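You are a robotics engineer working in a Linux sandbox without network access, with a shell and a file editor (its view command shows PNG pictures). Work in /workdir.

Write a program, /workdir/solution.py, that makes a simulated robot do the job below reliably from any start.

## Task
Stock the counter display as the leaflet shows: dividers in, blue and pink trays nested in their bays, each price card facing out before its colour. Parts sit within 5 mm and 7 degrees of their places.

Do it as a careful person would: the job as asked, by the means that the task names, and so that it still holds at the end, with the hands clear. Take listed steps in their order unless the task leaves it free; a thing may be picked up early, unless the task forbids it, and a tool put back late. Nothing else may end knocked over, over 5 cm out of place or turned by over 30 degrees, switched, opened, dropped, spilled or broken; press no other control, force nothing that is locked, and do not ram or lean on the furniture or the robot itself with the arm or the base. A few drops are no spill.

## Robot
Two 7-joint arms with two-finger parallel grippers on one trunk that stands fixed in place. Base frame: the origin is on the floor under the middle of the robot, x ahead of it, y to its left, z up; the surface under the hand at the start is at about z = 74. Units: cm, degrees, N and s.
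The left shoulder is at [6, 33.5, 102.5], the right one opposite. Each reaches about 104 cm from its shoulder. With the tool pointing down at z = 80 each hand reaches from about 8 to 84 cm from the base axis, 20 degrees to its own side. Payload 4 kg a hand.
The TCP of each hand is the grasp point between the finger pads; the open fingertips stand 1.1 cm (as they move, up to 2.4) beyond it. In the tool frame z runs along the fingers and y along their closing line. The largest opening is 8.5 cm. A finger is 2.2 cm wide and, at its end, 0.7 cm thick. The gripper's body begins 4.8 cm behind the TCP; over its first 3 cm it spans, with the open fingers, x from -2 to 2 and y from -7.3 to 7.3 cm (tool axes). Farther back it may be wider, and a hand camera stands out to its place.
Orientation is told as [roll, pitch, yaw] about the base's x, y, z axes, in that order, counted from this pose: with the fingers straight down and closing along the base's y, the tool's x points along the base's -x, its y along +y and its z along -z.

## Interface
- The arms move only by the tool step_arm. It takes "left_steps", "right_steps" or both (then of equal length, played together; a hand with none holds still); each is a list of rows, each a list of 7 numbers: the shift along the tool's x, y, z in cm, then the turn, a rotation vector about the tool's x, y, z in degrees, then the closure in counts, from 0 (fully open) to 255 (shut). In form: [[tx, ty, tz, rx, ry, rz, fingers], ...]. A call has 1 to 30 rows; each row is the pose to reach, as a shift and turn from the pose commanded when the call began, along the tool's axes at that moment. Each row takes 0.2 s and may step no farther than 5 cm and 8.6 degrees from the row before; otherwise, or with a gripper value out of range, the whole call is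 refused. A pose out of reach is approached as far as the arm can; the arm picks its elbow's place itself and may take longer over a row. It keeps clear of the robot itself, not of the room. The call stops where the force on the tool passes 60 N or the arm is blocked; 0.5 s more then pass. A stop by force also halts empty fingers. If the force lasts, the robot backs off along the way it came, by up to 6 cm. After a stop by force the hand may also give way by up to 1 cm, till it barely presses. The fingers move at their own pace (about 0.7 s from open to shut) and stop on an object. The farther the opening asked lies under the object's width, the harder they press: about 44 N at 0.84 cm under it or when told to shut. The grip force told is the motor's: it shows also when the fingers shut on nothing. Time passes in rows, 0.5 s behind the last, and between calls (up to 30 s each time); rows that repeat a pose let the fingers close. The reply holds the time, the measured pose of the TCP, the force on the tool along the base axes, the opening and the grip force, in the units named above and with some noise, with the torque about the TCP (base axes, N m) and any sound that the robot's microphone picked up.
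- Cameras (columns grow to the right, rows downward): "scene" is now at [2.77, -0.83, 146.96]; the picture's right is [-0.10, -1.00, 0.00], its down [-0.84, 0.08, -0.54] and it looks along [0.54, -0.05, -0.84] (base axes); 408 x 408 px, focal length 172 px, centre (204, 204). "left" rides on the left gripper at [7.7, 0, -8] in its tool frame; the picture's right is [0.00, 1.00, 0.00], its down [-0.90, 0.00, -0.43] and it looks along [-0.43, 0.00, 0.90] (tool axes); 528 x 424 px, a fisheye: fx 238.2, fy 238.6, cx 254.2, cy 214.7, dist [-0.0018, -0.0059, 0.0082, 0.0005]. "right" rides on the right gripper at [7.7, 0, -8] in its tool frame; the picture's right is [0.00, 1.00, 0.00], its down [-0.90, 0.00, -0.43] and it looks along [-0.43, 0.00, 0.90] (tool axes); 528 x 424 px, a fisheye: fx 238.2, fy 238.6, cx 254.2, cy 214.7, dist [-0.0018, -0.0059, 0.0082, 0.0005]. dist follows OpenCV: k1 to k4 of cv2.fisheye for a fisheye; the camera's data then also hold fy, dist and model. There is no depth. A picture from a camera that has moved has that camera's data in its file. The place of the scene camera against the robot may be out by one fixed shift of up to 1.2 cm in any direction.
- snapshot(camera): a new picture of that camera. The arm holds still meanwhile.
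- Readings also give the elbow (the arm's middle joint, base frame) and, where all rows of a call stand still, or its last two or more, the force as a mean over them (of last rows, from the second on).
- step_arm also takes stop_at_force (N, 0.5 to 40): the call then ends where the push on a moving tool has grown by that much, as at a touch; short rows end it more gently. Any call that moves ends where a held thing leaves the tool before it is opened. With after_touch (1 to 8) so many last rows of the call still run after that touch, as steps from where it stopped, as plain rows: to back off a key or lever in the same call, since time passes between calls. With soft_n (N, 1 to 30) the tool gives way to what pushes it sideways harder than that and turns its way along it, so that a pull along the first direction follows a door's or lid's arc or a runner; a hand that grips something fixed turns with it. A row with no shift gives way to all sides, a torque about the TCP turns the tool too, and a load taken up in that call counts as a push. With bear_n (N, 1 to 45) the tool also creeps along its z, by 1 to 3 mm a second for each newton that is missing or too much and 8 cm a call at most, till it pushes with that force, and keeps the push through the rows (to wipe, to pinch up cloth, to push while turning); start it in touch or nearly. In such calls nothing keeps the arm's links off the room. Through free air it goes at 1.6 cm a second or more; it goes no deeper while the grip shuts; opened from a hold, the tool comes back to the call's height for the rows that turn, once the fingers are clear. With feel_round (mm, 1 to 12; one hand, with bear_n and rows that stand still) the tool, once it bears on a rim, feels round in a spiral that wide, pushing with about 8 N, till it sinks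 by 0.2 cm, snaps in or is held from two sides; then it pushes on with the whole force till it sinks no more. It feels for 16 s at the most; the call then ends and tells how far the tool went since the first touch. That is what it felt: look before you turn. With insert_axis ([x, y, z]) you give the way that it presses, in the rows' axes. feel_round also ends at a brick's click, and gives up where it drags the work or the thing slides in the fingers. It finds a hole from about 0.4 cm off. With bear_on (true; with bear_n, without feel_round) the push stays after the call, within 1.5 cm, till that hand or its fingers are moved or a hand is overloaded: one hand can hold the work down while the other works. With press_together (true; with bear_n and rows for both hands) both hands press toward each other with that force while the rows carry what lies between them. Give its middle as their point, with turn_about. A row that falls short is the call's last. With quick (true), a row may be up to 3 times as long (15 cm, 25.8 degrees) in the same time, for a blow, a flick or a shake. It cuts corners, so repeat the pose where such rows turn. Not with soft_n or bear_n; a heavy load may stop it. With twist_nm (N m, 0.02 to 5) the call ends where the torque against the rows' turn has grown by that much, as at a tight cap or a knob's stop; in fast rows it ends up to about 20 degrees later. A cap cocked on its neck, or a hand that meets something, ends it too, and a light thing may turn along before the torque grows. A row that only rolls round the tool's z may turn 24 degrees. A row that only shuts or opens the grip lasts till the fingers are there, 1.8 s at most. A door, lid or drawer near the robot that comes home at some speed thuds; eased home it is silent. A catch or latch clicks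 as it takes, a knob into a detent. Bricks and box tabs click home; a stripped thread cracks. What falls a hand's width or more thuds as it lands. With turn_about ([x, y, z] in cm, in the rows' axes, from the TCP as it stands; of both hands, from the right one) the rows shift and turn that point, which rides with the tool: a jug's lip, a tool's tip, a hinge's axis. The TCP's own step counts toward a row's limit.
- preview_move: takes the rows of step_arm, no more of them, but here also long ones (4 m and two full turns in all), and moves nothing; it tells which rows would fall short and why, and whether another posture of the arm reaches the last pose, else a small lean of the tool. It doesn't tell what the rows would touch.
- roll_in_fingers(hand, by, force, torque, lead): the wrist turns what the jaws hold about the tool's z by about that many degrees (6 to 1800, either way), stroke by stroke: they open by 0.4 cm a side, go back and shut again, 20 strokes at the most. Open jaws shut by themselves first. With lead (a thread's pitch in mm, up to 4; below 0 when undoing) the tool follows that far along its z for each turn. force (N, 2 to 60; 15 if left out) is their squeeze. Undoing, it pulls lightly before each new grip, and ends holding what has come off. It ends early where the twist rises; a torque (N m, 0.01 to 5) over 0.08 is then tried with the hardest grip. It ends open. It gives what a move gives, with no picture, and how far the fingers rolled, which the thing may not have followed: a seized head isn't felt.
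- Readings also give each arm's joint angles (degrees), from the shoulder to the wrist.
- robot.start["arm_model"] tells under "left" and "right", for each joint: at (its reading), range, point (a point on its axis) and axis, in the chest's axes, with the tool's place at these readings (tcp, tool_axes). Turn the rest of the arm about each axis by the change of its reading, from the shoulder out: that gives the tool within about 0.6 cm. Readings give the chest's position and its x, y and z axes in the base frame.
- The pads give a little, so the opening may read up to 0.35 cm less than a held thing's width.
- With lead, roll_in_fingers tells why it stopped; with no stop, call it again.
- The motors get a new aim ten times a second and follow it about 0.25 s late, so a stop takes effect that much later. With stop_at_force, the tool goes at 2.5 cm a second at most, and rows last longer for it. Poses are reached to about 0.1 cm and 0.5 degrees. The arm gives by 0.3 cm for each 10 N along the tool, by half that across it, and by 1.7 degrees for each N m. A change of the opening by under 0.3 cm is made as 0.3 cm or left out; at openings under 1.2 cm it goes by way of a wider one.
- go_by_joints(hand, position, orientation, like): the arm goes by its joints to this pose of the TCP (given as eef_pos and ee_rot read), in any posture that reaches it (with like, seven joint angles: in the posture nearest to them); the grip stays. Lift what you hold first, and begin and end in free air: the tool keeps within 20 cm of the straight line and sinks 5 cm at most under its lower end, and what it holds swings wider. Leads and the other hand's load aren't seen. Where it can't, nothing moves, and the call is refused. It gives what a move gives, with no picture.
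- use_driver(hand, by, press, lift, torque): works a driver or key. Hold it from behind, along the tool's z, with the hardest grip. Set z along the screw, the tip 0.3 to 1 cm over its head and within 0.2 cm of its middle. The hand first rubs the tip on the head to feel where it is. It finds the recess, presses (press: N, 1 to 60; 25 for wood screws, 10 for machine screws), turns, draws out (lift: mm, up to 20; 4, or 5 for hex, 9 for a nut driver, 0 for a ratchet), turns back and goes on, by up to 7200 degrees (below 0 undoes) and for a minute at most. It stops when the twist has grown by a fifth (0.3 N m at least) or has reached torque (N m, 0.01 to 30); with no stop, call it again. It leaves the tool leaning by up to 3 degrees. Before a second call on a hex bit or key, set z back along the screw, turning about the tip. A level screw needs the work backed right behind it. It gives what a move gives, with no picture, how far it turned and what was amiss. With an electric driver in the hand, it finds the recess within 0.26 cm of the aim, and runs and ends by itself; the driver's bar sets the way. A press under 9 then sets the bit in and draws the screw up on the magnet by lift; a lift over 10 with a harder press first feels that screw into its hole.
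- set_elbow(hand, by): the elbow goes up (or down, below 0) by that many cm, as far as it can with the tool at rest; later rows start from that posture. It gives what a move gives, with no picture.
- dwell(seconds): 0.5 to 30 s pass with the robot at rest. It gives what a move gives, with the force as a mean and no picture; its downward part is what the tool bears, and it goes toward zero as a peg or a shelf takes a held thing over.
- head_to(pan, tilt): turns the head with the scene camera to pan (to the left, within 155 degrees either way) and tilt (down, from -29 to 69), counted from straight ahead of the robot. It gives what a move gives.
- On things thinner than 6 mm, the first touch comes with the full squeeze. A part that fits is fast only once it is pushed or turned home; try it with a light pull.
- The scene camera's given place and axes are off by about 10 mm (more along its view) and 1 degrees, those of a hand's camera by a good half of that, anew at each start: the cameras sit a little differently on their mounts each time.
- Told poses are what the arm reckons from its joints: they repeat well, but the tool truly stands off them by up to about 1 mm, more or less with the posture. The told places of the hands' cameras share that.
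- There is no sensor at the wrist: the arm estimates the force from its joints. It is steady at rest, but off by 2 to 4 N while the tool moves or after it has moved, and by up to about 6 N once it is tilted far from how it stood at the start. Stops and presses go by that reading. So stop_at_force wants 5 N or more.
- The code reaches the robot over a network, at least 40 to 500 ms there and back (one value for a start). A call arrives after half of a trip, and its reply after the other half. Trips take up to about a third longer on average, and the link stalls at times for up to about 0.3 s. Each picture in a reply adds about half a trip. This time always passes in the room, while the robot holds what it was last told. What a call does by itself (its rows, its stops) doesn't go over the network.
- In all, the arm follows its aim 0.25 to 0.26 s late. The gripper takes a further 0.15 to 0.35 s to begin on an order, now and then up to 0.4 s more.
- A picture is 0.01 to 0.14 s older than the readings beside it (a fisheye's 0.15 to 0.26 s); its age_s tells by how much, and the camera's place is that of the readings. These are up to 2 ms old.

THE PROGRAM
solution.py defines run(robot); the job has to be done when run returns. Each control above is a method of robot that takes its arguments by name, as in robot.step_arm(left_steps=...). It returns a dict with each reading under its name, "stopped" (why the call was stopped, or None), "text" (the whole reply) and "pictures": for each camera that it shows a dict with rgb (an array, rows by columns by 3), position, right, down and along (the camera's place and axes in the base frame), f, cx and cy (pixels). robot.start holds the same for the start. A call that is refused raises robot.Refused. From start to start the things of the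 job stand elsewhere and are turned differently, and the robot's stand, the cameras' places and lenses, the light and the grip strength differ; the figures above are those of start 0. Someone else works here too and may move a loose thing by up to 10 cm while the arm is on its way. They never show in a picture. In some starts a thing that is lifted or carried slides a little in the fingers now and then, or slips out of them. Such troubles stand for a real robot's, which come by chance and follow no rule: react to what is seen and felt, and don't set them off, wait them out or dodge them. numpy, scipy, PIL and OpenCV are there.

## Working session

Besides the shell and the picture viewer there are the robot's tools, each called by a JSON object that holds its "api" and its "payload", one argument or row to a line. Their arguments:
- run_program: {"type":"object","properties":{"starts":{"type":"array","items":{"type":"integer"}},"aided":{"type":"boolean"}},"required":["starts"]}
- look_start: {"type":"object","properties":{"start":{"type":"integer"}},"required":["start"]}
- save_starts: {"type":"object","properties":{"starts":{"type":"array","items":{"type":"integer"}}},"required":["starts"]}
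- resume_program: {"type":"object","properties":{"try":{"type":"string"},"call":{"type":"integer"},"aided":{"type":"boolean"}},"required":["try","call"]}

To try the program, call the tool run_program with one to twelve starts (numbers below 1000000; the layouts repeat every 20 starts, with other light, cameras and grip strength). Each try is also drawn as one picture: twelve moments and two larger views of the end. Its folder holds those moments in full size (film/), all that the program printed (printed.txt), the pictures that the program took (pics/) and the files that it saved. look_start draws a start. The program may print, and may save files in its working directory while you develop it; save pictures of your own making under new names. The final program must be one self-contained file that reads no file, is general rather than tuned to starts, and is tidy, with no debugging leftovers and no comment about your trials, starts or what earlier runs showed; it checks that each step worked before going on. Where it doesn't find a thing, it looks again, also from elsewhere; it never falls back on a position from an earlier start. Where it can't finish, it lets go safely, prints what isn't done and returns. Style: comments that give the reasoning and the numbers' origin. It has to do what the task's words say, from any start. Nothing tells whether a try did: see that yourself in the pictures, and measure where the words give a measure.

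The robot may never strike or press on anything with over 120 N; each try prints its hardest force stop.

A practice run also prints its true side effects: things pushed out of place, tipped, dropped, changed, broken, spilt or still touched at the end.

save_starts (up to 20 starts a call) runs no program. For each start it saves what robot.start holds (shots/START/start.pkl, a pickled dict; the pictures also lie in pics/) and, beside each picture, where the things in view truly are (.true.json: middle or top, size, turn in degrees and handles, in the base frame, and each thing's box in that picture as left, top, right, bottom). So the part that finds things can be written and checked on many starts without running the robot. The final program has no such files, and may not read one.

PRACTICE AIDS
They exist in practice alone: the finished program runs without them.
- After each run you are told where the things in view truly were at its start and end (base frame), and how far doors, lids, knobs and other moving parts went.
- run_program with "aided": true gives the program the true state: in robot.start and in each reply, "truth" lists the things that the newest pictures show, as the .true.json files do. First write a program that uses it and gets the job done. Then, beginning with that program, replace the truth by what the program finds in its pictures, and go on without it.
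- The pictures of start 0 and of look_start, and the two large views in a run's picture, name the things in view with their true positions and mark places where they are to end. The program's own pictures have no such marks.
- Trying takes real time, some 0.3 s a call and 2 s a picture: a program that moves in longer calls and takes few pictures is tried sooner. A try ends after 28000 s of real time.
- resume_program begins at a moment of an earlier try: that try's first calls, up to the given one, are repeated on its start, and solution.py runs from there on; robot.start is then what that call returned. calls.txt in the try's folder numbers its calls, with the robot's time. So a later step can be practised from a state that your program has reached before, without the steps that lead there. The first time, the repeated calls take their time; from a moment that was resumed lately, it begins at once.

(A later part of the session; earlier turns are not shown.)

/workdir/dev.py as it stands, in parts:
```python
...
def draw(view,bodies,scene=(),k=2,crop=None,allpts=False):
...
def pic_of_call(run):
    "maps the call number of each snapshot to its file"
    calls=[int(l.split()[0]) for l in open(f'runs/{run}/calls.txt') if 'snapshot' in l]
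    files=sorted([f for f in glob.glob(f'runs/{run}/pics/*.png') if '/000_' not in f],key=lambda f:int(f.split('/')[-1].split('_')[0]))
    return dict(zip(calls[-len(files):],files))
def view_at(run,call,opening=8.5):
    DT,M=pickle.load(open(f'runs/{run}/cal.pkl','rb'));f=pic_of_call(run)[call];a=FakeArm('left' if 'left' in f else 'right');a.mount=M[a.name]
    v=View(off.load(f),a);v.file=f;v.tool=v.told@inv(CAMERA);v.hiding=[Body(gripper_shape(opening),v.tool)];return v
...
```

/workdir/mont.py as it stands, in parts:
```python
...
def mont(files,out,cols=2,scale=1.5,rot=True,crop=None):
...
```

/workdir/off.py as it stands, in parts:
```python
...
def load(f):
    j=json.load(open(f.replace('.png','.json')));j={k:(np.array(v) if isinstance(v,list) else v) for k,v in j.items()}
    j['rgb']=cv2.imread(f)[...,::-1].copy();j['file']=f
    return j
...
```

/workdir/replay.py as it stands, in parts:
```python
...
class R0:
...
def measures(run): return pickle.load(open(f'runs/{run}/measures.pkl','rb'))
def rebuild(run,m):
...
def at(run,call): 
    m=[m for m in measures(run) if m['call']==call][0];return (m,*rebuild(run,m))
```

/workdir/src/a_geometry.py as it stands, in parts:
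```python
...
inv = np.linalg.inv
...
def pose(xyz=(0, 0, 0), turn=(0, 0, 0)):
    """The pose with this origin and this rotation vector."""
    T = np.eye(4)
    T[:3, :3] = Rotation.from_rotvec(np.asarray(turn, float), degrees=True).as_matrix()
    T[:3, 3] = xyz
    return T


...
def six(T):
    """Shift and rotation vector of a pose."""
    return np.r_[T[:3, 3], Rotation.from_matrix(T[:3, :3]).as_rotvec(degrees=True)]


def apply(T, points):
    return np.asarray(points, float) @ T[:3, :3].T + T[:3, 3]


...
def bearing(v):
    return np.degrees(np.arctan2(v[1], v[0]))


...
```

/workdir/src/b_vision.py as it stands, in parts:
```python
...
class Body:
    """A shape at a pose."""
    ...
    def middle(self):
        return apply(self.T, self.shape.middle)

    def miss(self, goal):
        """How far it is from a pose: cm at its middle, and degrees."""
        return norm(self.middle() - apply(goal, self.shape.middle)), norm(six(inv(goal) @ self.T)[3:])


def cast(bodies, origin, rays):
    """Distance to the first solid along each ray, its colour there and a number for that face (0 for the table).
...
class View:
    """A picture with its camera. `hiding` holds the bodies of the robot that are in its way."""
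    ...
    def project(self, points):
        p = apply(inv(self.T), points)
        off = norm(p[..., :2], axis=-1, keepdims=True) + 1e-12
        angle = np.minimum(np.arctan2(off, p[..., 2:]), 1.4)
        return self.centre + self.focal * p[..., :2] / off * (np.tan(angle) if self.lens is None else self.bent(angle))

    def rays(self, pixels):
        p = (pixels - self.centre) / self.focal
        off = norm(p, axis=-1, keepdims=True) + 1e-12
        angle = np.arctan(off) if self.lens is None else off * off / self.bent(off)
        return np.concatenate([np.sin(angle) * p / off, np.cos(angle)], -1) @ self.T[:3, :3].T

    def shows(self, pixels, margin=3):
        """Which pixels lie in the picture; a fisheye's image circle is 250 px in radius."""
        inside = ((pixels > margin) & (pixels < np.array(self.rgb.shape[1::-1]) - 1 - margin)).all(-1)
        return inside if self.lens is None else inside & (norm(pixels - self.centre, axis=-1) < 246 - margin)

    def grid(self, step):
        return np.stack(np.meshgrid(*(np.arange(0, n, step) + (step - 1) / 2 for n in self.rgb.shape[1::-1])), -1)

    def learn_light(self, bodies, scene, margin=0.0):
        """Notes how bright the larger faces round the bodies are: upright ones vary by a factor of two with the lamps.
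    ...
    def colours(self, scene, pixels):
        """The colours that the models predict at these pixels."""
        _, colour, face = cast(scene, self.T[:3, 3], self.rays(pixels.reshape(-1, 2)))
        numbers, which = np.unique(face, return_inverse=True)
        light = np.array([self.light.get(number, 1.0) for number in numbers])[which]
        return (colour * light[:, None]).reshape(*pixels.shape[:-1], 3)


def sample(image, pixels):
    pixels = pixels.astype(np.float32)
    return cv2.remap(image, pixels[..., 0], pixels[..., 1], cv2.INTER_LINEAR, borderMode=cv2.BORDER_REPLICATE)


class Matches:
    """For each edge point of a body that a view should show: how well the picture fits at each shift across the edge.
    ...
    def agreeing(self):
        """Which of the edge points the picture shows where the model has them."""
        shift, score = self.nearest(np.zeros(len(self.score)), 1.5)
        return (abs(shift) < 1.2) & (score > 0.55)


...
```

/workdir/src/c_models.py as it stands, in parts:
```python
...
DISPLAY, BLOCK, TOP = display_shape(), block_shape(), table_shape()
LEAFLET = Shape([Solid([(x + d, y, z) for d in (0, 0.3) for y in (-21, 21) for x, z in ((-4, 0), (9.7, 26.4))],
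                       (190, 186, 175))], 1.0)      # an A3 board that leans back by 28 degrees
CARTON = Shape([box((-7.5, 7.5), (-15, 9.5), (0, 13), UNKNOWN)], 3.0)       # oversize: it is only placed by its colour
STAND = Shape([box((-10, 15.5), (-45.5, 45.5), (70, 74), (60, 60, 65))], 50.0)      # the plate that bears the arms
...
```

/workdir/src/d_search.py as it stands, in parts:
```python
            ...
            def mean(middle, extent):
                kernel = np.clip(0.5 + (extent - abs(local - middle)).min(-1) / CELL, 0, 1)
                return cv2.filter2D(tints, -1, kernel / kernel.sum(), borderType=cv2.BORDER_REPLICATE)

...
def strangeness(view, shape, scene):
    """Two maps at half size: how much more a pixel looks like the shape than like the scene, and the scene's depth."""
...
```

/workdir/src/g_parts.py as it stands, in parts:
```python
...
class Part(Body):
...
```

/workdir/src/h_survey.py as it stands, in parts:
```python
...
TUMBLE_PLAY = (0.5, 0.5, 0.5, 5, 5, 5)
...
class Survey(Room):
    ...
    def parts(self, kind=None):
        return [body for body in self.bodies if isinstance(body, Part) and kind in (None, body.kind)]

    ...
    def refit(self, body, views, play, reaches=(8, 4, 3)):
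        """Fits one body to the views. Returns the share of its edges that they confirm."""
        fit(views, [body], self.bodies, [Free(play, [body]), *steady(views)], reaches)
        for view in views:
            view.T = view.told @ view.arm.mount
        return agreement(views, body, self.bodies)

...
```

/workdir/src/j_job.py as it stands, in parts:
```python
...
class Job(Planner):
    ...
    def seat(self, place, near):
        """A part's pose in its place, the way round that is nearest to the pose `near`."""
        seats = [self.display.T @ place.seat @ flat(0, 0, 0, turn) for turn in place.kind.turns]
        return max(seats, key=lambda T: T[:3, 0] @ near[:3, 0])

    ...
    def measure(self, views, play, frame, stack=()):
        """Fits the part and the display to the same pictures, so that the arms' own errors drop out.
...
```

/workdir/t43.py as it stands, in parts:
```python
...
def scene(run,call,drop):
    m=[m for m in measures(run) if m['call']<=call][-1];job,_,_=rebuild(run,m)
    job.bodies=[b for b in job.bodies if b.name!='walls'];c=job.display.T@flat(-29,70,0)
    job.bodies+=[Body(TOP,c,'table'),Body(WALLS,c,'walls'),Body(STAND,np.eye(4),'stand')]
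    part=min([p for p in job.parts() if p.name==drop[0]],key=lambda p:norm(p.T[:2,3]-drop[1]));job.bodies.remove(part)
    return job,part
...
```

View /workdir/v/a.png

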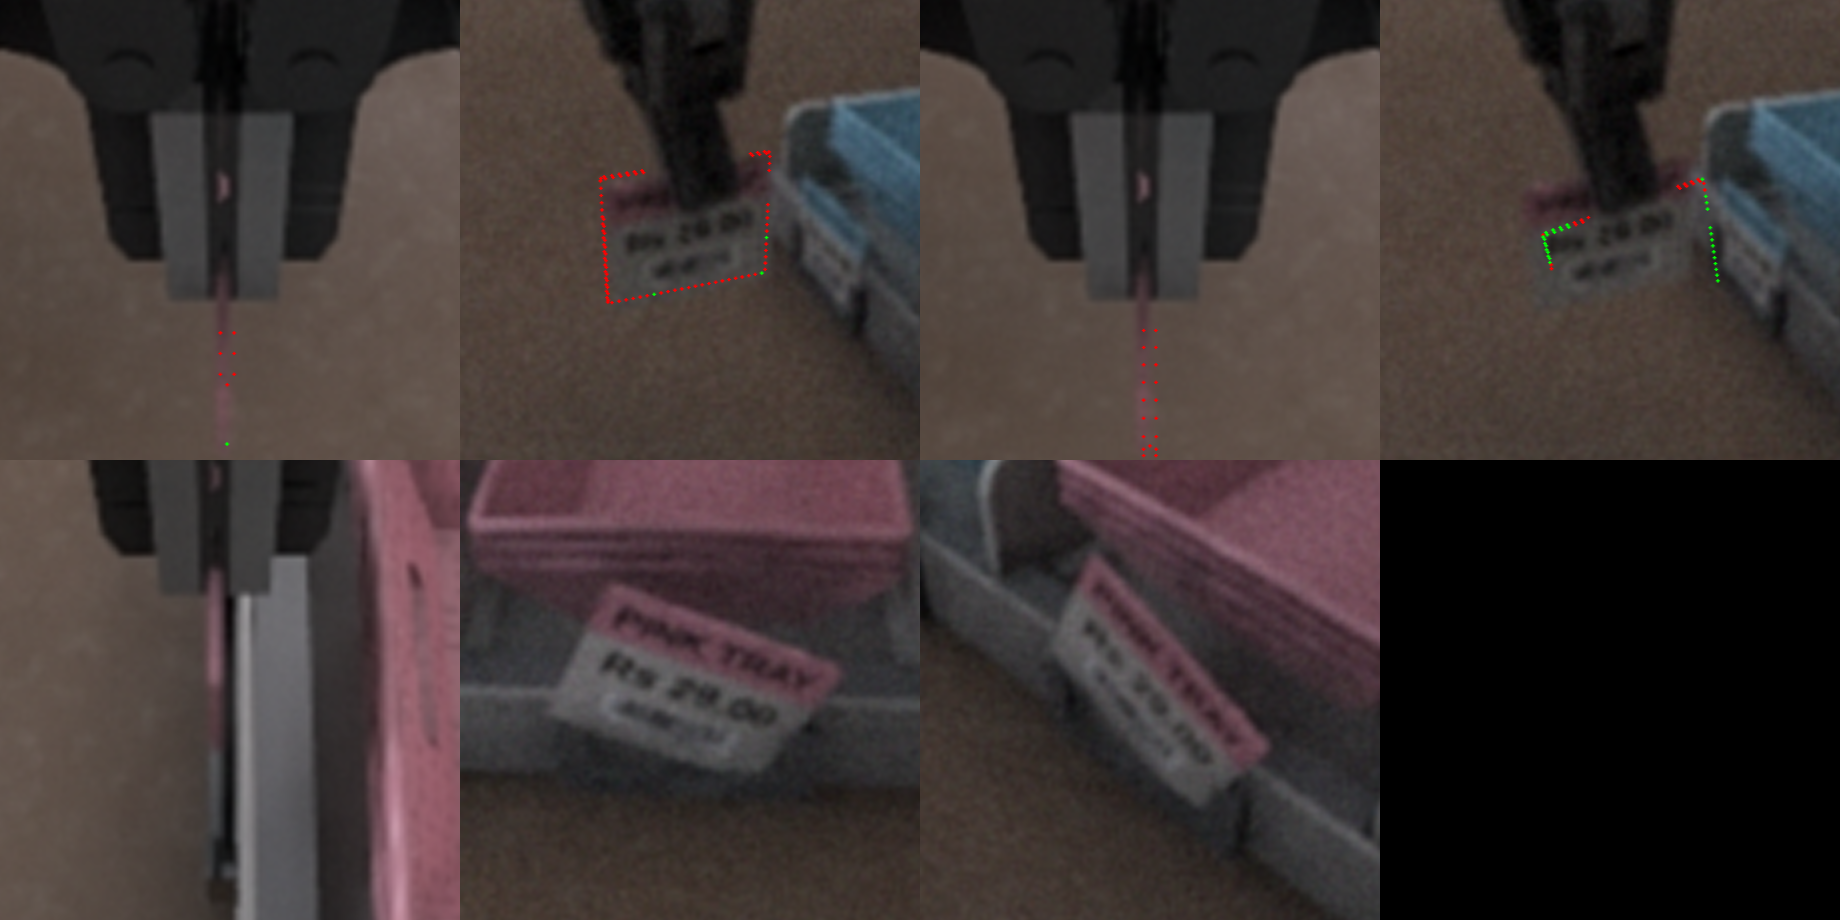

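```bash
cd /workdir; cat src/c_models.py; cat > t49.py <<'E'
from replay import *
run='023_start218'
m,job,V,stack=at(run,592)
part=job.part;v=V[1]
for mg in (4,1.2,0):
    v.learn_light([part],job.bodies,mg);print(mg,{k-part.number*10000 if k//10000==part.number else k:round(x,2) for k,x in v.light.items()})
for p in [(-.08,0,0.3),(-.08,2.6,1),(-.08,-2.6,2),(-.08,2.6,3),(-.08,2,4),(-.08,-2,4),(0,0,-1),(0,4,2),(0,-4,2)]:
    px=v.project(apply(part.T,[p]));print(p,sample(cv2.blur(v.rgb,(3,3)),px[None])[0,0],v.colours(job.bodies,px)[0])
E
python3 t49.py; grep -h -A3 "choose (.* card" runs/019_*/log.txt >/dev/null; for r in runs/019_*; do awk '/choose \((pink|blue) card/{c=1} c&&/held:|seated:/{print FILENAME, $0}' $r/log.txt | cut -c1-170; done
```

```text
# ---------------------------------------------------------------- the things (sizes measured in close-up pictures)

DECK, RAIL = 2.2, 3.4       # heights of the display's deck and of its slotted rails
SLOTS = (-12.8, 0.0, 12.8)
BAYS = {"blue": 6.4, "pink": -6.4}      # the leaflet has blue on the left, as seen from the front
CHANNEL_X, CHANNEL_FLOOR, CHANNEL_TOP = -10.06, 0.6, 2.76       # where the cards stand
NEST = 0.6                  # rise from one nested tray to the next


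def display_shape():
    """Origin under the middle of the deck, x toward the header."""
    wall, rail, channel = (165, 163, 158), (105, 105, 108), (75, 75, 78)
    width = (-14.5, 14.5)
    header = box((9.6, 9.85), width, (0, 10), wall)
    solids = [box((-9.6, 9.6), width, (0, DECK), TINTS["grey"]), box((-9.85, -9.6), width, (0, RAIL), wall), header,
              box((9.58, 9.6), (-14.3, 14.3), (7.1, 9.9), TINTS["green"])]
    ends = [-14.5, *(y + side * 0.35 for y in SLOTS for side in (-1, 1)), 14.5]
    solids += [box(xs, ys, (DECK, RAIL), rail) for xs in ((-9.6, -8.5), (8.5, 9.6)) for ys in zip(ends[::2], ends[1::2])]
    for y in BAYS.values():
        solids.append(box((-10.45, -9.85), (y - 2.5, y + 2.5), (0.2, 1.03), channel))
        for side in (-1, 1):
            solids += [box((-10.3, -9.85), (y + side * 3.13, y + side * 3.31), (0.2, CHANNEL_TOP), channel),
                       box((-10.45, -10.3), (y + side * 2.5, y + side * 3.31), (0.2, CHANNEL_TOP), channel)]
    return Shape(solids, 0.6, [box((-10.45, 9.85), width, (0, RAIL), wall), header])


def divider_shape():
    """Origin under the middle of the foot, x along the plate."""
    outline = (9.45, 0), (9.45, 4), (9.15, 4.7), (8.45, 5)
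    plate = Solid([(side * x, y, z) for side in (-1, 1) for y in (-0.15, 0.15) for x, z in outline], (205, 203, 198))
    return Shape([plate, box((-7.5, 7.5), (-0.9, 0.9), (0, 0.2), (170, 168, 162))], 0.45)


def tray_shape(tint):
    """Origin under the middle of the floor, x along the tray. The walls slope by 28 degrees up to a bead."""
    colour = np.array(TINTS[tint])
    solids = [box((-5.8, 5.8), (-3.36, 3.36), (0, 0.15), colour)]
    ring = [(1, 1), (-1, 1), (-1, -1), (1, -1)]
    for pair in zip(ring, ring[1:] + ring[:1]):
        solids += [Solid([(sx * (x - d), sy * (y - d), z) for sx, sy in pair for d in (0, 0.2)
                          for x, y, z in ((5.8, 3.36, 0), (7.7, 5.2, 3.6))], colour),
                   Solid([(sx * (7.75 - d), sy * (5.25 - d), z) for sx, sy in pair for d in (0, 0.3) for z in (3.4, 3.7)],
                         1.1 * colour)]
    outline = (5.8, 3.36, 0), (7.8, 5.3, 3.4), (7.8, 5.3, 3.7)
    return Shape(solids, 0.6, [Solid([(sx * x, sy * y, z) for sx, sy in ring for x, y, z in outline], colour)])


def card_shape(tint):
    """Origin in the middle of the lower edge; the printed face looks along -x and is cream below a coloured band."""
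    body = box((-0.08, 0.08), (-2.85, 2.85), (0, 4.6), 1.1 * np.array(TINTS[tint]))
    return Shape([body], 0.25, paint=[box((-0.09, -0.08), (-2.85, 2.85), (0, 3.24), (230, 218, 195))])


def block_shape():
    """The wooden stand of the cards, with two slots across x."""
    wood, width = TINTS["wood"], (-3.75, 3.75)
    ribs = [box((x + side * 0.16, x + side * 1.35), width, (0.8, 2), wood) for x in (-2.5, 2.5) for side in (-1, 1)]
    return Shape([box((-3.85, 3.85), width, (0, 0.8), wood), *ribs], 0.5, [box((-3.85, 3.85), width, (0, 2), wood)])


def table_shape():
    """The table, which stands in a corner of the room. Origin at the top's free corner, at the front left."""
    top, floor = ((0, 70), (-140, 0)), box((-200, 70), (-140, 200), (-75, -74), (190, 165, 145))
    walls = [box((-60, 90), (-170, -138), (0, 99), UNKNOWN), box((72, 90), (-170, 30), (0, 99), UNKNOWN)]
    return Shape([box(*top, (-2.5, -0.1), TINTS["table"])], 2.0, [box(*top, (-74, 0), UNKNOWN), *walls], [floor, *walls])


DISPLAY, BLOCK, TOP = display_shape(), block_shape(), table_shape()
LEAFLET = Shape([Solid([(x + d, y, z) for d in (0, 0.3) for y in (-21, 21) for x, z in ((-4, 0), (9.7, 26.4))],
                       (190, 186, 175))], 1.0)      # an A3 board that leans back by 28 degrees
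CARTON = Shape([box((-7.5, 7.5), (-15, 9.5), (0, 13), UNKNOWN)], 3.0)       # oversize: it is only placed by its colour
STAND = Shape([box((-10, 15.5), (-45.5, 45.5), (70, 74), (60, 60, 65))], 50.0)      # the plate that bears the arms


def gripper_shape(opening):
    """What the gripper hides from its own camera, in the tool frame. The tips draw back as the fingers open."""
    inner, tip = opening / 2, np.interp(opening, (0, 4, 8.5), (2.5, 2.3, 1.3))
    solids = [box((-3.8, 3.8), (-3.8, 3.8), (-9, -6.0), UNKNOWN)]
    for side in (-1, 1):
        pad = [(inner - 0.1, tip), (inner + 0.9, tip), (inner + 1.5, tip - 0.7), (inner + 1.5, tip - 4), (inner - 0.1, tip - 4)]
        links = [(inner, tip - 3.9), (inner + 3.1, tip - 4.1), (7.0, -6.8), (1, -8), (0.5 * inner, tip - 6.5)]
        solids += [Solid([(x, side * y, z) for x in (-half, half) for y, z in outline], UNKNOWN)
                   for outline, half in ((pad, 1.2), (links, 1.5))]
    return Shape(solids, 3.0)
4 {np.int64(20003): np.float64(1.04), np.int64(100): np.float64(0.63)}
1.2 {np.int64(10100): np.float64(0.88), np.int64(20003): np.float64(1.03), np.int64(150000): np.float64(1.07), np.int64(150100): np.float64(0.71), np.int64(160006): np.float64(0.5), np.int64(0): np.float64(0.63), np.int64(100): np.float64(0.64)}
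0 {np.int64(10100): np.float64(0.88), np.int64(20003): np.float64(1.03), np.int64(150000): np.float64(1.07), np.int64(150100): np.float64(0.71), np.int64(160006): np.float64(0.5), np.int64(0): np.float64(0.63), np.int64(100): np.float64(0.64)}
(-0.08, 0, 0.3) [68.91  66.31  64.624] [88.339 83.73  74.896]
(-0.08, 2.6, 1) [75.386 67.385 64.519] [88.339 83.73  74.896]
(-0.08, -2.6, 2) [65.195 62.977 61.537] [88.339 83.73  74.896]
(-0.08, 2.6, 3) [73.24  55.735 55.773] [88.339 83.73  74.896]
(-0.08, 2, 4) [69.734 48.575 53.026] [84.406 57.663 62.678]
(-0.08, -2, 4) [49.54  35.651 38.873] [84.406 57.663 62.678]
(0, 0, -1) [77.392 63.406 56.146] [101.222  84.696  72.301]
(0, 4, 2) [81.253 66.159 58.838] [101.222  84.696  72.301]
(0, -4, 2) [70.826 70.198 71.406] [87.097 86.041 83.402]
runs/019_start200/log.txt 419   836    held: [-0.07  0.02  0.1  -0.    0.69  0.  ] D [-0.04  0.05  0.02  0.07] share 0.96/0.78 fits 1  
runs/019_start200/log.txt 422   844    held: [ 0.    0.01 -0.01 -0.   -0.    0.  ] D [0.04 0.   0.02 0.1 ] share 0.89/0.84 fits 1  
runs/019_start200/log.txt 438   885    seated: [ 0.12  0.08  0.12  0.01 -1.47 -0.33] D [-0.02 -0.01  0.01 -0.05] share 0.90/0.84 fits 1  est [-9.93  6.48  0.71]
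runs/019_start200/log.txt 457   925    held: [-0.17  0.01  0.04 -0.    0.55  0.  ] D [-0.03  0.02  0.01 -0.04] share 0.87/0.77 fits 1  
runs/019_start200/log.txt 460   933    held: [0.02 0.01 0.   0.   0.01 0.  ] D [ 0.11 -0.03  0.03 -0.18] share 1.00/0.57 fits 1  
runs/019_start200/log.txt 476   974    seated: [ 0.01 -0.    0.11  0.3   0.56  0.05] D [-0.12  0.02 -0.03  0.23] share 0.91/0.85 fits 1  est [-9.95 -6.39  0.74]
runs/019_start201/log.txt 401   774    held: [-0.17  0.01  0.09 -0.    0.69  0.  ] D [-0.05  0.05  0.01  0.01] share 1.00/0.77 fits 1  
runs/019_start201/log.txt 404   781    held: [ 0.01  0.01  0.   -0.    0.02  0.  ] D [ 0.04  0.03  0.05 -0.07] share 0.98/0.81 fits 1  
runs/019_start201/log.txt 420   822    seated: [-0.03  0.12  0.08  0.29  0.94 -0.12] D [-0.01  0.    0.01  0.11] share 0.93/0.79 fits 1  est [-10.06   6.53   0.68]
runs/019_start201/log.txt 439   861    held: [-0.01  0.02  0.05 -0.01 -0.35  0.01] D [-0.03 -0.01  0.01 -0.02] share 0.75/0.68 fits 1  
runs/019_start201/log.txt 442   868    held: [ 0.    0.01  0.   -0.    0.01  0.  ] D [ 0.08 -0.03  0.06  0.14] share 1.00/0.56 fits 1  
runs/019_start201/log.txt 458   909    seated: [-0.07  0.09  0.16  0.63 -0.58  0.27] D [-0.04  0.07 -0.07 -0.01] share 0.93/0.83 fits 1  est [-10.09  -6.38   0.82]
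runs/019_start202/log.txt 389   704    held: [ 0.12  0.   -0.07 -0.    0.07 -0.  ] D [ 0.15  0.02 -0.01  0.1 ] share 0.95/0.78 fits 1  
runs/019_start202/log.txt 392   712    held: [-0.    0.03  0.   -0.01 -0.    0.01] D [-0.01  0.03  0.12  0.1 ] share 1.00/0.88 fits 1  
runs/019_start202/log.txt 407   748    seated: [-0.09  0.05  0.07 -0.21 -0.1  -0.19] D [-0.07 -0.04 -0.03 -0.23] share 0.90/0.83 fits 1  est [-10.1    6.45   0.7 ]
runs/019_start202/log.txt 426   783    held: [ 0.07 -0.02 -0.02  0.01  0.07 -0.  ] D [ 0.08  0.02 -0.01  0.03] share 0.91/0.78 fits 1  
runs/019_start202/log.txt 429   790    held: [ 0.01 -0.01  0.    0.01  0.   -0.  ] D [-0.05  0.05  0.1  -0.25] share 1.00/0.83 fits 1  
runs/019_start202/log.txt 443   827    seated: [ 0.16  0.03 -0.02 -0.02 -1.32 -0.05] D [ 0.03 -0.06 -0.09  0.29] share 0.88/0.78 fits 1  est [-9.96 -6.26  0.67]
runs/019_start203/log.txt 400   734    held: [-0.04  0.   -0.   -0.    0.42  0.  ] D [ 0.05  0.08 -0.01  0.06] share 0.97/0.77 fits 1  
runs/019_start203/log.txt 403   741    held: [ 0.    0.01 -0.   -0.    0.    0.  ] D [ 0.02 -0.01  0.07 -0.01] share 0.98/0.82 fits 1  
runs/019_start203/log.txt 419   780    seated: [ 0.05  0.14  0.05  0.24 -1.    0.24] D [-0.04  0.   -0.06 -0.08] share 0.90/0.81 fits 1  est [-9.98  6.52  0.71]
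runs/019_start203/log.txt 437   813    held: [-0.   -0.01  0.04  0.01  0.08 -0.  ] D [ 0.02  0.05 -0.    0.09] share 0.89/0.75 fits 1  
runs/019_start203/log.txt 440   820    held: [ 0.    0.04 -0.   -0.01  0.01  0.01] D [ 0.03 -0.09  0.06 -0.  ] share 0.98/0.70 fits 1  
runs/019_start203/log.txt 454   855    seated: [ 0.08 -0.01  0.09  0.1  -0.94 -0.04] D [-0.04  0.06 -0.02 -0.07] share 0.96/0.87 fits 1  est [-9.93 -6.48  0.71]
runs/019_start204/log.txt 387   696    held: [ 0.02  0.01 -0.06 -0.    0.07  0.  ] D [ 0.04  0.11  0.   -0.04] share 0.92/0.78 fits 1  
runs/019_start204/log.txt 390   703    held: [ 0.   -0.02 -0.    0.01  0.   -0.  ] D [-0.05 -0.03  0.09  0.05] share 0.98/0.87 fits 1  
runs/019_start204/log.txt 404   733    seated: [ 0.01  0.08  0.09 -0.32 -0.32 -0.38] D [ 0.    0.07  0.03 -0.15] share 0.93/0.81 fits 1  est [-10.07   6.39   0.67]
runs/019_start204/log.txt 424   770    held: [ 0.02  0.03  0.06 -0.01  0.17  0.01] D [ 0.05  0.02 -0.01  0.13] share 0.84/0.77 fits 1  
runs/019_start204/log.txt 427   776    held: [ 0.   -0.03 -0.    0.01  0.   -0.  ] D [-0.03 -0.02  0.01 -0.36] share 1.00/0.79 fits 1  
runs/019_start204/log.txt 442   813    seated: [ 0.03 -0.07  0.04  0.14 -0.45  0.04] D [-0.02 -0.08 -0.05  0.36] share 0.92/0.83 fits 1  est [-10.05  -6.33   0.69]
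runs/019_start206/log.txt 446   794    held: [-0.1  -0.    0.13  0.    0.66  0.  ] D [ 0.08 -0.14  0.02 -0.09] share 1.00/0.81 fits 1  
runs/019_start206/log.txt 449   802    held: [ 0.04  0.04 -0.09  0.04 -0.03 -0.02] D [0.02 0.09 0.05 0.13] share 1.00/0.82 fits 6  
runs/019_start206/log.txt 462   834    seated: [ 0.08  0.11  0.12 -1.38  0.97 -1.06] D [ 0.07  0.07 -0.01 -0.04] share 0.94/0.79 fits 1  est [-10.05   6.44   0.73]
runs/019_start206/log.txt 482   872    held: [-0.   -0.01 -0.01  0.    0.63 -0.  ] D [-0.07 -0.13  0.01 -0.06] share 0.87/0.79 fits 1  
runs/019_start206/log.txt 485   879    held: [ 0.01  0.    0.   -0.    0.02  0.  ] D [ 0.04 -0.1   0.02  0.17] share 0.71/0.58 fits 1  
runs/019_start206/log.txt 499   915    seated: [-0.    0.02  0.01  0.29  0.19 -0.27] D [-0.08  0.01 -0.11 -0.19] share 0.87/0.80 fits 1  est [-9.96 -6.42  0.72]
runs/019_start207/log.txt 445   811    held: [-0.02  0.02  0.02 -0.    0.14  0.01] D [-0.01 -0.02  0.    0.07] share 0.93/0.82 fits 1  
runs/019_start207/log.txt 448   818    held: [ 0.    0.02 -0.   -0.    0.    0.01] D [0.01 0.24 0.1  0.1 ] share 0.98/0.87 fits 1  
runs/019_start207/log.txt 464   857    seated: [ 0.04 -0.07  0.1   0.44  0.02  0.48] D [ 0.02 -0.23 -0.   -0.13] share 0.88/0.79 fits 1  est [-10.06   6.53   0.7 ]
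runs/019_start207/log.txt 482   891    held: [ 0.02 -0.    0.04 -0.    0.29 -0.  ] D [-0.06  0.03 -0.    0.  ] share 0.93/0.77 fits 1  
runs/019_start207/log.txt 485   899    held: [ 0.    0.04  0.   -0.01  0.01  0.01] D [ 0.07  0.03  0.08 -0.13] share 0.98/0.75 fits 1  
runs/019_start207/log.txt 500   936    seated: [-0.03  0.    0.13  0.06 -0.12 -0.06] D [-0.03 -0.04 -0.04  0.21] share 0.93/0.81 fits 1  est [-10.08  -6.32   0.77]
runs/019_start209/log.txt 399   716    held: [-0.09  0.03  0.06 -0.01 -0.15  0.01] D [-0.01  0.08  0.02  0.06] share 0.93/0.77 fits 1  
runs/019_start209/log.txt 402   723    held: [-0.    0.   -0.   -0.   -0.01  0.  ] D [0.02 0.   0.06 0.13] share 1.00/0.87 fits 1  
runs/019_start209/log.txt 418   760    seated: [ 0.    0.13  0.09  0.83 -0.77  0.39] D [-0.05 -0.07 -0.06 -0.13] share 0.92/0.81 fits 1  est [-10.03   6.58   0.75]
runs/019_start209/log.txt 437   794    held: [ 0.01  0.03  0.11 -0.01  0.03  0.01] D [ 0.04  0.15  0.02 -0.03] share 0.90/0.71 fits 1  
runs/019_start209/log.txt 440   800    held: [ 0.   -0.03 -0.    0.01  0.   -0.01] D [-0.03  0.03  0.07 -0.31] share 0.98/0.77 fits 1  
runs/019_start209/log.txt 456   839    seated: [ 0.04 -0.12  0.03  0.03  0.23 -0.47] D [-0.02 -0.16 -0.06  0.32] share 0.92/0.82 fits 1  est [-10.04  -6.3    0.69]
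runs/019_start210/log.txt 410   769    held: [-0.08  0.04 -0.03 -0.02  0.22  0.01] D [ 0.17 -0.04  0.01  0.14] share 0.88/0.76 fits 1  
runs/019_start218/log.txt 424   738    held: [-0.08  0.02  0.1  -0.01 -0.21  0.  ] D [-0.03  0.1   0.01 -0.08] share 0.93/0.77 fits 1  
runs/019_start218/log.txt 427   745    held: [-0.   -0.03 -0.06 -0.06 -0.51 -0.09] D [-0.01  0.05 -0.    0.07] share 0.84/0.67 fits 2  
runs/019_start218/log.txt 443   783    seated: [-0.03  0.14  0.2   0.46  0.27  0.57] D [-0.03 -0.02  0.1  -0.09] share 0.89/0.78 fits 1  est [-10.07   6.55   0.71]
```

```bash
cd /workdir; cat > t49.py <<'E'
from replay import *
import sys
run='023_start218'
m,job,V,stack=at(run,592)
part=job.part;T0=part.T;job.arm=job.arms[0]
_f=fit
def fit(views,*a):
    _f(views,*a);M=Matches(views[-1],part,job.bodies,3);ok=M.agreeing()
    print(six(inv(m['frame'])@part.T@inv(T0)@m['frame'])[[0,2,4]].round(2),ok.sum(),len(ok),round(ok.mean(),2),round(views[-1].light.get(part.number*10000+100,0),2))
job.measure(V,m['play'],m['frame'])
for r in sorted(glob.glob('runs/019_*')):
    run=r[5:]
    for m in measures(run):
        nm=[b[0] for b in m['bodies'] if b[1]==m['part']][0]
        if 'card' in nm and m['play'][0]==0.8:
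            job,V,_=rebuild(run,m);V[-1].learn_light([job.part],job.bodies,0);M=Matches(V[-1],job.part,job.bodies,3)
            print(run,nm,[v[0] for v in m['views']],round(V[-1].light.get(job.part.number*10000+100,0),2),len(M.index))
E
python3 t49.py
```

```text
019_start200 blue card ['right', 'left'] 0.98 97
019_start200 pink card ['right', 'left'] 0.91 85
019_start201 blue card ['right', 'left'] 1.03 87
019_start201 pink card ['right', 'left'] 1.04 85
019_start202 blue card ['right', 'left'] 1.09 91
019_start202 pink card ['right', 'left'] 1.07 87
019_start203 blue card ['right', 'left'] 1.12 91
019_start203 pink card ['right', 'left'] 1.13 87
019_start204 blue card ['right', 'left'] 1.14 97
019_start204 pink card ['right', 'left'] 0.99 87Traceback (most recent call last):
  File "/workdir/t49.py", line 13, in <module>
    for m in measures(run):
             ~~~~~~~~^^^^^
TypeError: 'NoneType' object is not iterable
```

```bash
cd /workdir; cat > t49.py <<'E'
from replay import *
import sys,dev
run='023_start218'
m,job,V,stack=at(run,592)
part=job.part;T0=part.T;job.arm=job.arms[0]
_f=fit
def fit(views,*a):
    _f(views,*a);M=Matches(views[-1],part,job.bodies,3);ok=M.agreeing()
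    print(six(inv(m['frame'])@part.T@inv(T0)@m['frame'])[[0,2,4]].round(2),ok.sum(),len(ok),round(ok.mean(),2),round(views[-1].light.get(part.number*10000+100,0),2))
dev.fit=fit
job.measure(V,m['play'],m['frame'])
for n in range(20):
    f=glob.glob(f'shots/{n}/pics/*scene.true.json')[0];J=json.load(open(f));J=J if isinstance(J,list) else J.get('things',J)
    print(n,[(t['name'][:6],t['centre'][:2]) for t in J if 'block' in t['name'] or 'display' in t['name']])
E
python3 t49.py
```

```text
[-0.07  0.2   4.51] 40 91 0.44 0.65
[ 0.6  -0.29 -8.89] 17 84 0.2 0.6
[-0.82  0.35 -6.  ] 16 56 0.29 0.67
[ 0.27  0.82 -5.82] 20 61 0.33 0.68
[-1.36  1.79 -1.71] 13 104 0.12 0.69
[ 0.74 -1.61  1.41] 33 84 0.39 0.56
[ 0.28 -0.45  2.68] 32 99 0.32 0.61
[ 0.99 -0.34  6.07] 36 95 0.38 0.61
[-1.16 -0.    4.54] 14 34 0.41 0.67
[-0.03  1.71 10.64] 30 51 0.59 0.68
[ 0.22 -1.54 10.29] 41 87 0.47 0.56
[ 1.71 -0.81 -9.55] 30 83 0.36 0.6
[ -1.31   0.26 -10.1 ] 14 61 0.23 0.67
[ 0.29  0.9  -7.62] 20 61 0.33 0.69
[ 0.17  0.8  -6.39] 23 59 0.39 0.69
[ 1.24 -1.3  -2.47] 32 83 0.39 0.6
[-1.64 -0.07  0.15] 9 38 0.24 0.67
[-0.07  0.17  4.74] 39 91 0.43 0.65
[-0.13  0.21  5.18] 38 91 0.42 0.65
[0.84 1.35 4.72] 12 77 0.16 0.69
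[-0.25 -0.21 12.47] 27 97 0.28 0.62
[ 0.87 -0.34 10.3 ] 29 91 0.32 0.6
[ 0.09  0.88 -9.34] 15 59 0.25 0.68
[ 1.44  1.47 -9.78] 15 93 0.16 0.66
[-0.69  0.56 -9.15] 15 56 0.27 0.67
0 [('counte', [62.7, -7.0])]
1 [('counte', [57.7, -12.0]), ('ticket', [62.9, -49.3])]
2 [('counte', [47.7, 3.0]), ('ticket', [63.8, -35.3])]
3 [('counte', [47.7, -17.0])]
4 [('counte', [57.7, -2.0])]
5 [('counte', [52.7, 3.0])]
6 [('counte', [62.7, 3.0])]
7 [('counte', [47.7, -17.0]), ('ticket', [59.5, -56.6])]
8 [('counte', [47.7, -2.0])]
9 [('counte', [62.7, -7.0]), ('ticket', [61.6, -46.1])]
10 [('counte', [57.7, -2.0])]
11 [('counte', [52.7, -12.0])]
12 [('counte', [57.7, -12.0])]
13 [('counte', [52.7, -2.0])]
14 [('counte', [57.7, -12.0]), ('ticket', [66.9, -51.0])]
15 [('counte', [52.7, -7.0]), ('ticket', [57.4, -41.7])]
16 [('counte', [57.7, -12.0])]
17 [('counte', [47.7, -7.0]), ('ticket', [54.3, -44.8])]
18 [('counte', [62.7, -12.0]), ('ticket', [67.6, -50.7])]
19 [('counte', [47.7, -12.0]), ('ticket', [50.9, -53.9])]
```

```bash
cd /workdir; cat src/d_search.py; cat > t50.py <<'E'
from replay import *
import collections
for run in ['019_start218','019_start200','019_start201','019_start202','019_start203','019_start204']:
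    R=collections.defaultdict(list)
    for m in measures(run):
        nm=[b[0] for b in m['bodies'] if b[1]==m['part']][0]
        if 'tray' in nm and len(m['views'])==2 and m['play'][0]==0.8:
            job,V,_=rebuild(run,m)
            for v in V:
                px=v.grid(4).reshape(-1,2);px=px[v.shows(px)]
                d,c,f=cast([*job.bodies,*v.hiding],v.T[:3,3],v.rays(px));seen=sample(v.rgb,px[None])[0].sum(1)
                for b in job.parts():
                    if 'tray' not in b.name or b.place or b is job.part: continue
                    fl=[seen[f==(b.number*100)*100+p] for p in range(6) if b.shape.solids[0].planes[p,2]>0.9][0]
                    if len(fl)<15: continue
                    for k in (1,3,5,7):
                        for p,pl in enumerate(b.shape.solids[k].planes):
                            s=seen[f==(b.number*100+k)*100+p]
                            if len(s)>8:
                                n=b.T[:3,:3]@pl[:3];R[(round(n[2],1),int(round(bearing(n)/45))%8*45)].append(np.median(s)/np.percentile(fl,75))
    print(run,' '.join('%s:%.2f'%(k,np.median(x)) for k,x in sorted(R.items()) if len(x)>1))
E
python3 t50.py | sed 's/np.float64//g'
```

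```text
# ---------------------------------------------------------------- finding things by their colour

CELL = 0.4      # cm per cell of the maps of the table
TABLE = 74.0    # its nominal height
TABLE_AREA = ((12, 108), (-80, 72))


def chroma(rgb):
    rgb = np.asarray(rgb, np.float32) + 2
    return np.log(rgb[..., [0, 2]] / rgb[..., [1]])


def tint_shares(view):
    """For each tint, how much each pixel has of it; and which pixels count (not the robot's own hand)."""
    pixels = view.grid(4)
    hidden = np.isfinite(cast(view.hiding, view.T[:3, 3], view.rays(pixels.reshape(-1, 2)))[0])
    free = cv2.resize((view.shows(pixels) & ~hidden.reshape(pixels.shape[:2])).astype(np.float32), view.rgb.shape[1::-1])
    smooth = cv2.GaussianBlur(view.rgb, (0, 0), 0.7)
    # The bare table is darker than the things on it, so the commonest darker colour tells the picture's colour cast.
    spots = view.project(np.stack(np.meshgrid(np.arange(36, 80), np.arange(-60, 60), TABLE), -1)[:, :, 0])
    seen = np.vstack([TINTS["table"], sample(smooth, spots)[view.shows(spots) & (sample(free, spots) > 0.9)]])
    bare = chroma(seen[seen.sum(1) <= np.median(seen.sum(1))])
    brown = np.median(bare, axis=0)
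    for _ in range(6):
        weight = np.exp(-0.5 * ((bare - brown) ** 2).sum(1) / 0.05 ** 2) + 1e-9
        brown = weight @ bare / weight.sum()
    colours = chroma(smooth) + chroma(TINTS["table"]) - brown
    nearness = {name: np.exp(-norm(colours - chroma(tint), axis=-1) / 0.03) for name, tint in TINTS.items()}
    total = sum(nearness.values())
    nearness["any"] = total - nearness["table"]
    return {name: (free * near / total).astype(np.float32) for name, near in nearness.items()}, free


def tint_map(views, tint, points):
    """How surely each point lies in a thing of this tint: all views that show the point must show the tint there."""
    share, count = np.zeros(points.shape[:2]), np.zeros(points.shape[:2])
    for view in views:
        view.tints = view.tints or tint_shares(view)
        pixels = view.project(points)
        weight = view.shows(pixels) * unit(view.T[:3, 3] - points)[..., 2] ** 2     # steep views are seldom blocked
        share += weight * sample(view.tints[0][tint], pixels)
        count += weight * sample(view.tints[1], pixels)
    return ((share / (count + 0.05)) ** 3).astype(np.float32)


def candidates(views, patches, table, yaws, area=TABLE_AREA, sides=((1, 0), (0, -1), (0, 1), (-1, 0))):
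    """Level poses, best first, at which the patches show their tints and the strips beside them do not.

    A patch is a level rectangle about the thing's origin: (tint, height, half length in x, half length in y).
    """
    xs, ys = (np.arange(*span, CELL) for span in area)
    maps = [tint_map(views, tint, np.stack(np.meshgrid(xs, ys, table + height, indexing="ij"), -1)[:, :, 0])
            for tint, height, *_ in patches]
    best, best_yaw = np.full((len(xs), len(ys)), -1.0), np.zeros((len(xs), len(ys)))
    for yaw in yaws:
        score = 0
        for tints, (_, _, *halves) in zip(maps, patches):
            size = int((norm(halves) + 2.5) / CELL)
            local = np.stack(np.mgrid[-size:size + 1, -size:size + 1], -1) * CELL @ flat(0, 0, 0, yaw)[:2, :2]

            def mean(middle, extent):
                kernel = np.clip(0.5 + (extent - abs(local - middle)).min(-1) / CELL, 0, 1)
                return cv2.filter2D(tints, -1, kernel / kernel.sum(), borderType=cv2.BORDER_REPLICATE)

            strips = [mean(np.multiply(side, np.add(halves, 1.1)), np.where(side, 0.5, halves)) for side in sides]
            score += mean(0, np.array(halves)) - 0.5 * (np.max(strips, 0) + np.mean(strips, 0))
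        best_yaw[score > best] = yaw
        best = np.maximum(best, score)
    best = (best / len(patches)).astype(np.float32)
    peaks = np.argwhere((best == cv2.dilate(best, np.ones((9, 9)))) & (best > 0.08))
    peaks = peaks[np.argsort(-best[tuple(peaks.T)])]
    return [(best[i, j], flat(xs[i], ys[j], table, best_yaw[i, j])) for i, j in peaks]


def hue(rgb):
    """A colour as three numbers. Brightness counts little, since lamps and shadows change it."""
    return np.concatenate([chroma(rgb), 0.15 * np.log(rgb.sum(-1, keepdims=True) + 6)], -1)


def strangeness(view, shape, scene):
    """Two maps at half size: how much more a pixel looks like the shape than like the scene, and the scene's depth."""
    pixels, scene = view.grid(2), [*scene, *view.hiding]
    depth = cast(scene, view.T[:3, 3], view.rays(pixels.reshape(-1, 2)))[0].reshape(pixels.shape[:2])
    known, seen = hue(view.colours(scene, pixels)), hue(sample(cv2.blur(view.rgb, (2, 2)), pixels))
    usable = view.shows(pixels) & np.isfinite(known).all(-1) & (depth < 80)
    seen -= np.median((seen - known)[usable], axis=0)
    own = np.min([norm(seen - hue(solid.colour), axis=-1) for solid in shape.solids], axis=0)
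    gain = np.where(usable, np.tanh((norm(seen - known, axis=-1) - own) / 0.06), 0)
    return gain.astype(np.float32), np.minimum(depth, 999).astype(np.float32)


def tumbled(views, shape, scene, point):
    """The pose, in any attitude and within 16 cm of a point on the table, that covers most of what the scene lacks."""
    maps = [strangeness(view, shape, scene) for view in views]
    sizes = np.array([ConvexHull(solid.corners).area for solid in shape.solids])
    inside = [RANDOM.dirichlet([0.3] * len(solid.corners)) @ solid.corners - shape.middle
              for solid in RANDOM.choice(shape.solids, 150, p=sizes / sizes.sum())]

    def cover(points):
        gains = []
        for view, (gain, depth) in zip(views, maps):
            pixels = (view.project(points) - 0.5) / 2
            hidden = norm(points - view.T[:3, 3], axis=-1) > sample(depth, pixels) + 0.3
            gains.append(np.where(hidden, -0.1, sample(gain, pixels)))
        return np.mean(gains, axis=0)

    def merit(rows):
        turns = Rotation.from_rotvec(rows[:, 3:], degrees=True).as_matrix()
        return cover(inside @ turns.transpose(0, 2, 1) + rows[:, None, :3]).mean(1)

    cloud = point + RANDOM.uniform((-16, -16, 0), (16, 16, 8), (200, 200, 3))
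    weight = cover(cloud).ravel().clip(0.01) ** 4
    middles = RANDOM.choice(cloud.reshape(-1, 3), 200, p=weight / weight.sum())
    best = evolve(merit, np.hstack([middles, RANDOM.uniform(-130, 130, (200, 3))]), 100)[0]
    return pose(best[:3], best[3:]) @ pose(-shape.middle)
019_start218 ((-0.5), 180):0.51 ((0.5), 0):0.70 ((0.5), 90):0.89 ((0.5), 180):0.90 ((0.5), 270):0.71
019_start200 ((-0.5), 90):0.43 ((-0.5), 180):0.55 ((0.5), 0):0.67 ((0.5), 90):0.86 ((0.5), 180):0.92 ((0.5), 270):0.74
019_start201 ((0.5), 0):0.73 ((0.5), 90):0.89 ((0.5), 180):0.89 ((0.5), 270):0.80
019_start202 ((0.5), 0):0.75 ((0.5), 90):0.93 ((0.5), 180):0.81 ((0.5), 270):0.72
019_start203 ((0.5), 0):0.74 ((0.5), 90):0.94 ((0.5), 180):0.93 ((0.5), 270):0.78
019_start204 ((-0.5), 270):0.41 ((0.5), 0):0.75 ((0.5), 90):0.95 ((0.5), 180):0.95 ((0.5), 270):0.75
```

```bash
cd /workdir; cat >> replay.py <<'E'
def state(run,call):
    S=pickle.load(open(f'runs/{run}/states.pkl','rb'))[call]
    job=Job(R0);K={k.name:k for k in job.kinds};shapes=dict(display=DISPLAY,table=TOP,stand=STAND,leaflet=LEAFLET,carton=CARTON,block=BLOCK)
    for name,T,pl,cur,lost in S['bodies']:
        b=Part(K[name],T) if name in K else Body(shapes[name],T,name)
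        if pl: b.place=job.places[pl-1]
        if cur: job.part=b
        (job.lost if lost else job.bodies).append(b)
    job.display,job.top=job.bodies[:2];job.table=S['table']
    return job
def views_to(run,call,n=3,opening=8.5):
    return [view_at(run,c,opening) for c in [c for c in pic_of_call(run) if c<=call][-n:]]
E
cat > t51.py <<'E'
from replay import *
run='023_start218'
job=state(run,609);part=job.part;job.bodies.remove(part);last=job.seat(job.places[-1],part.T)
true=pose((52.92,-17.48,75.68),(23.6,1.2,-0.9))
ims=[]
for call in (622,732,842,866):
    V=views_to(run,call)
    for play,reaches in (((1,1,1,12,12,12),(24,12,6,3)),((1,1,1,12,12,12),(16,12,6,3))):
      out=[]
      for k in range(3):
        part.T=last;s=job.refit(part,V,play,reaches);out.append('%.2f %s'%(s,np.round(part.miss(true),1)))
      print(call,reaches,out)
    part.T=true;print('true',job.refit(part,V,TUMBLE_PLAY))
    if call==622:
        ims+=[draw(v,[part],job.bodies,k=3,crop=(part.middle(),200)) for v in V]
        for v in V:
            g=strangeness(v,part.shape,job.bodies)[0];v2=View.__new__(View);v2.__dict__.update(v.__dict__);v2.rgb=np.repeat(cv2.resize((g+1)*127,v.rgb.shape[1::-1])[...,None],3,2)
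            ims.append(draw(v2,[],k=3,crop=(part.middle(),200)))
mont(ims,'v/a.png',cols=3,scale=1)
E
python3 t51.py
```

```text
622 (24, 12, 6, 3) ['0.95 [0.1 0.7]', '0.53 [ 2.3 19.3]', '0.95 [0.1 0.6]']
622 (16, 12, 6, 3) ['0.75 [0.3 2.9]', '0.74 [0.3 2.8]', '0.80 [0.3 2.8]']
true 0.9282868525896414
732 (24, 12, 6, 3) ['0.60 [ 0.7 14.2]', '0.53 [ 0.8 16.4]', '0.67 [ 0.4 11.9]']
732 (16, 12, 6, 3) ['0.61 [ 0.6 11.2]', '0.60 [ 0.6 13.3]', '0.58 [ 0.6 14.1]']
true 0.952191235059761
842 (24, 12, 6, 3) ['0.68 [ 0.9 17.5]', '0.67 [ 0.9 17.4]', '0.68 [ 0.9 17.4]']
842 (16, 12, 6, 3) ['0.65 [ 1.  18.4]', '0.65 [ 0.9 18.3]', '0.65 [ 0.9 18.3]']
true 0.9509803921568627
866 (24, 12, 6, 3) ['0.66 [ 1.8 29.5]', '0.64 [ 1.8 30.2]', '0.65 [ 1.8 29.8]']
866 (16, 12, 6, 3) ['0.43 [ 1.3 16.6]', '0.43 [ 1.3 16.6]', '0.43 [ 1.3 16.6]']
true 0.9580152671755725
```

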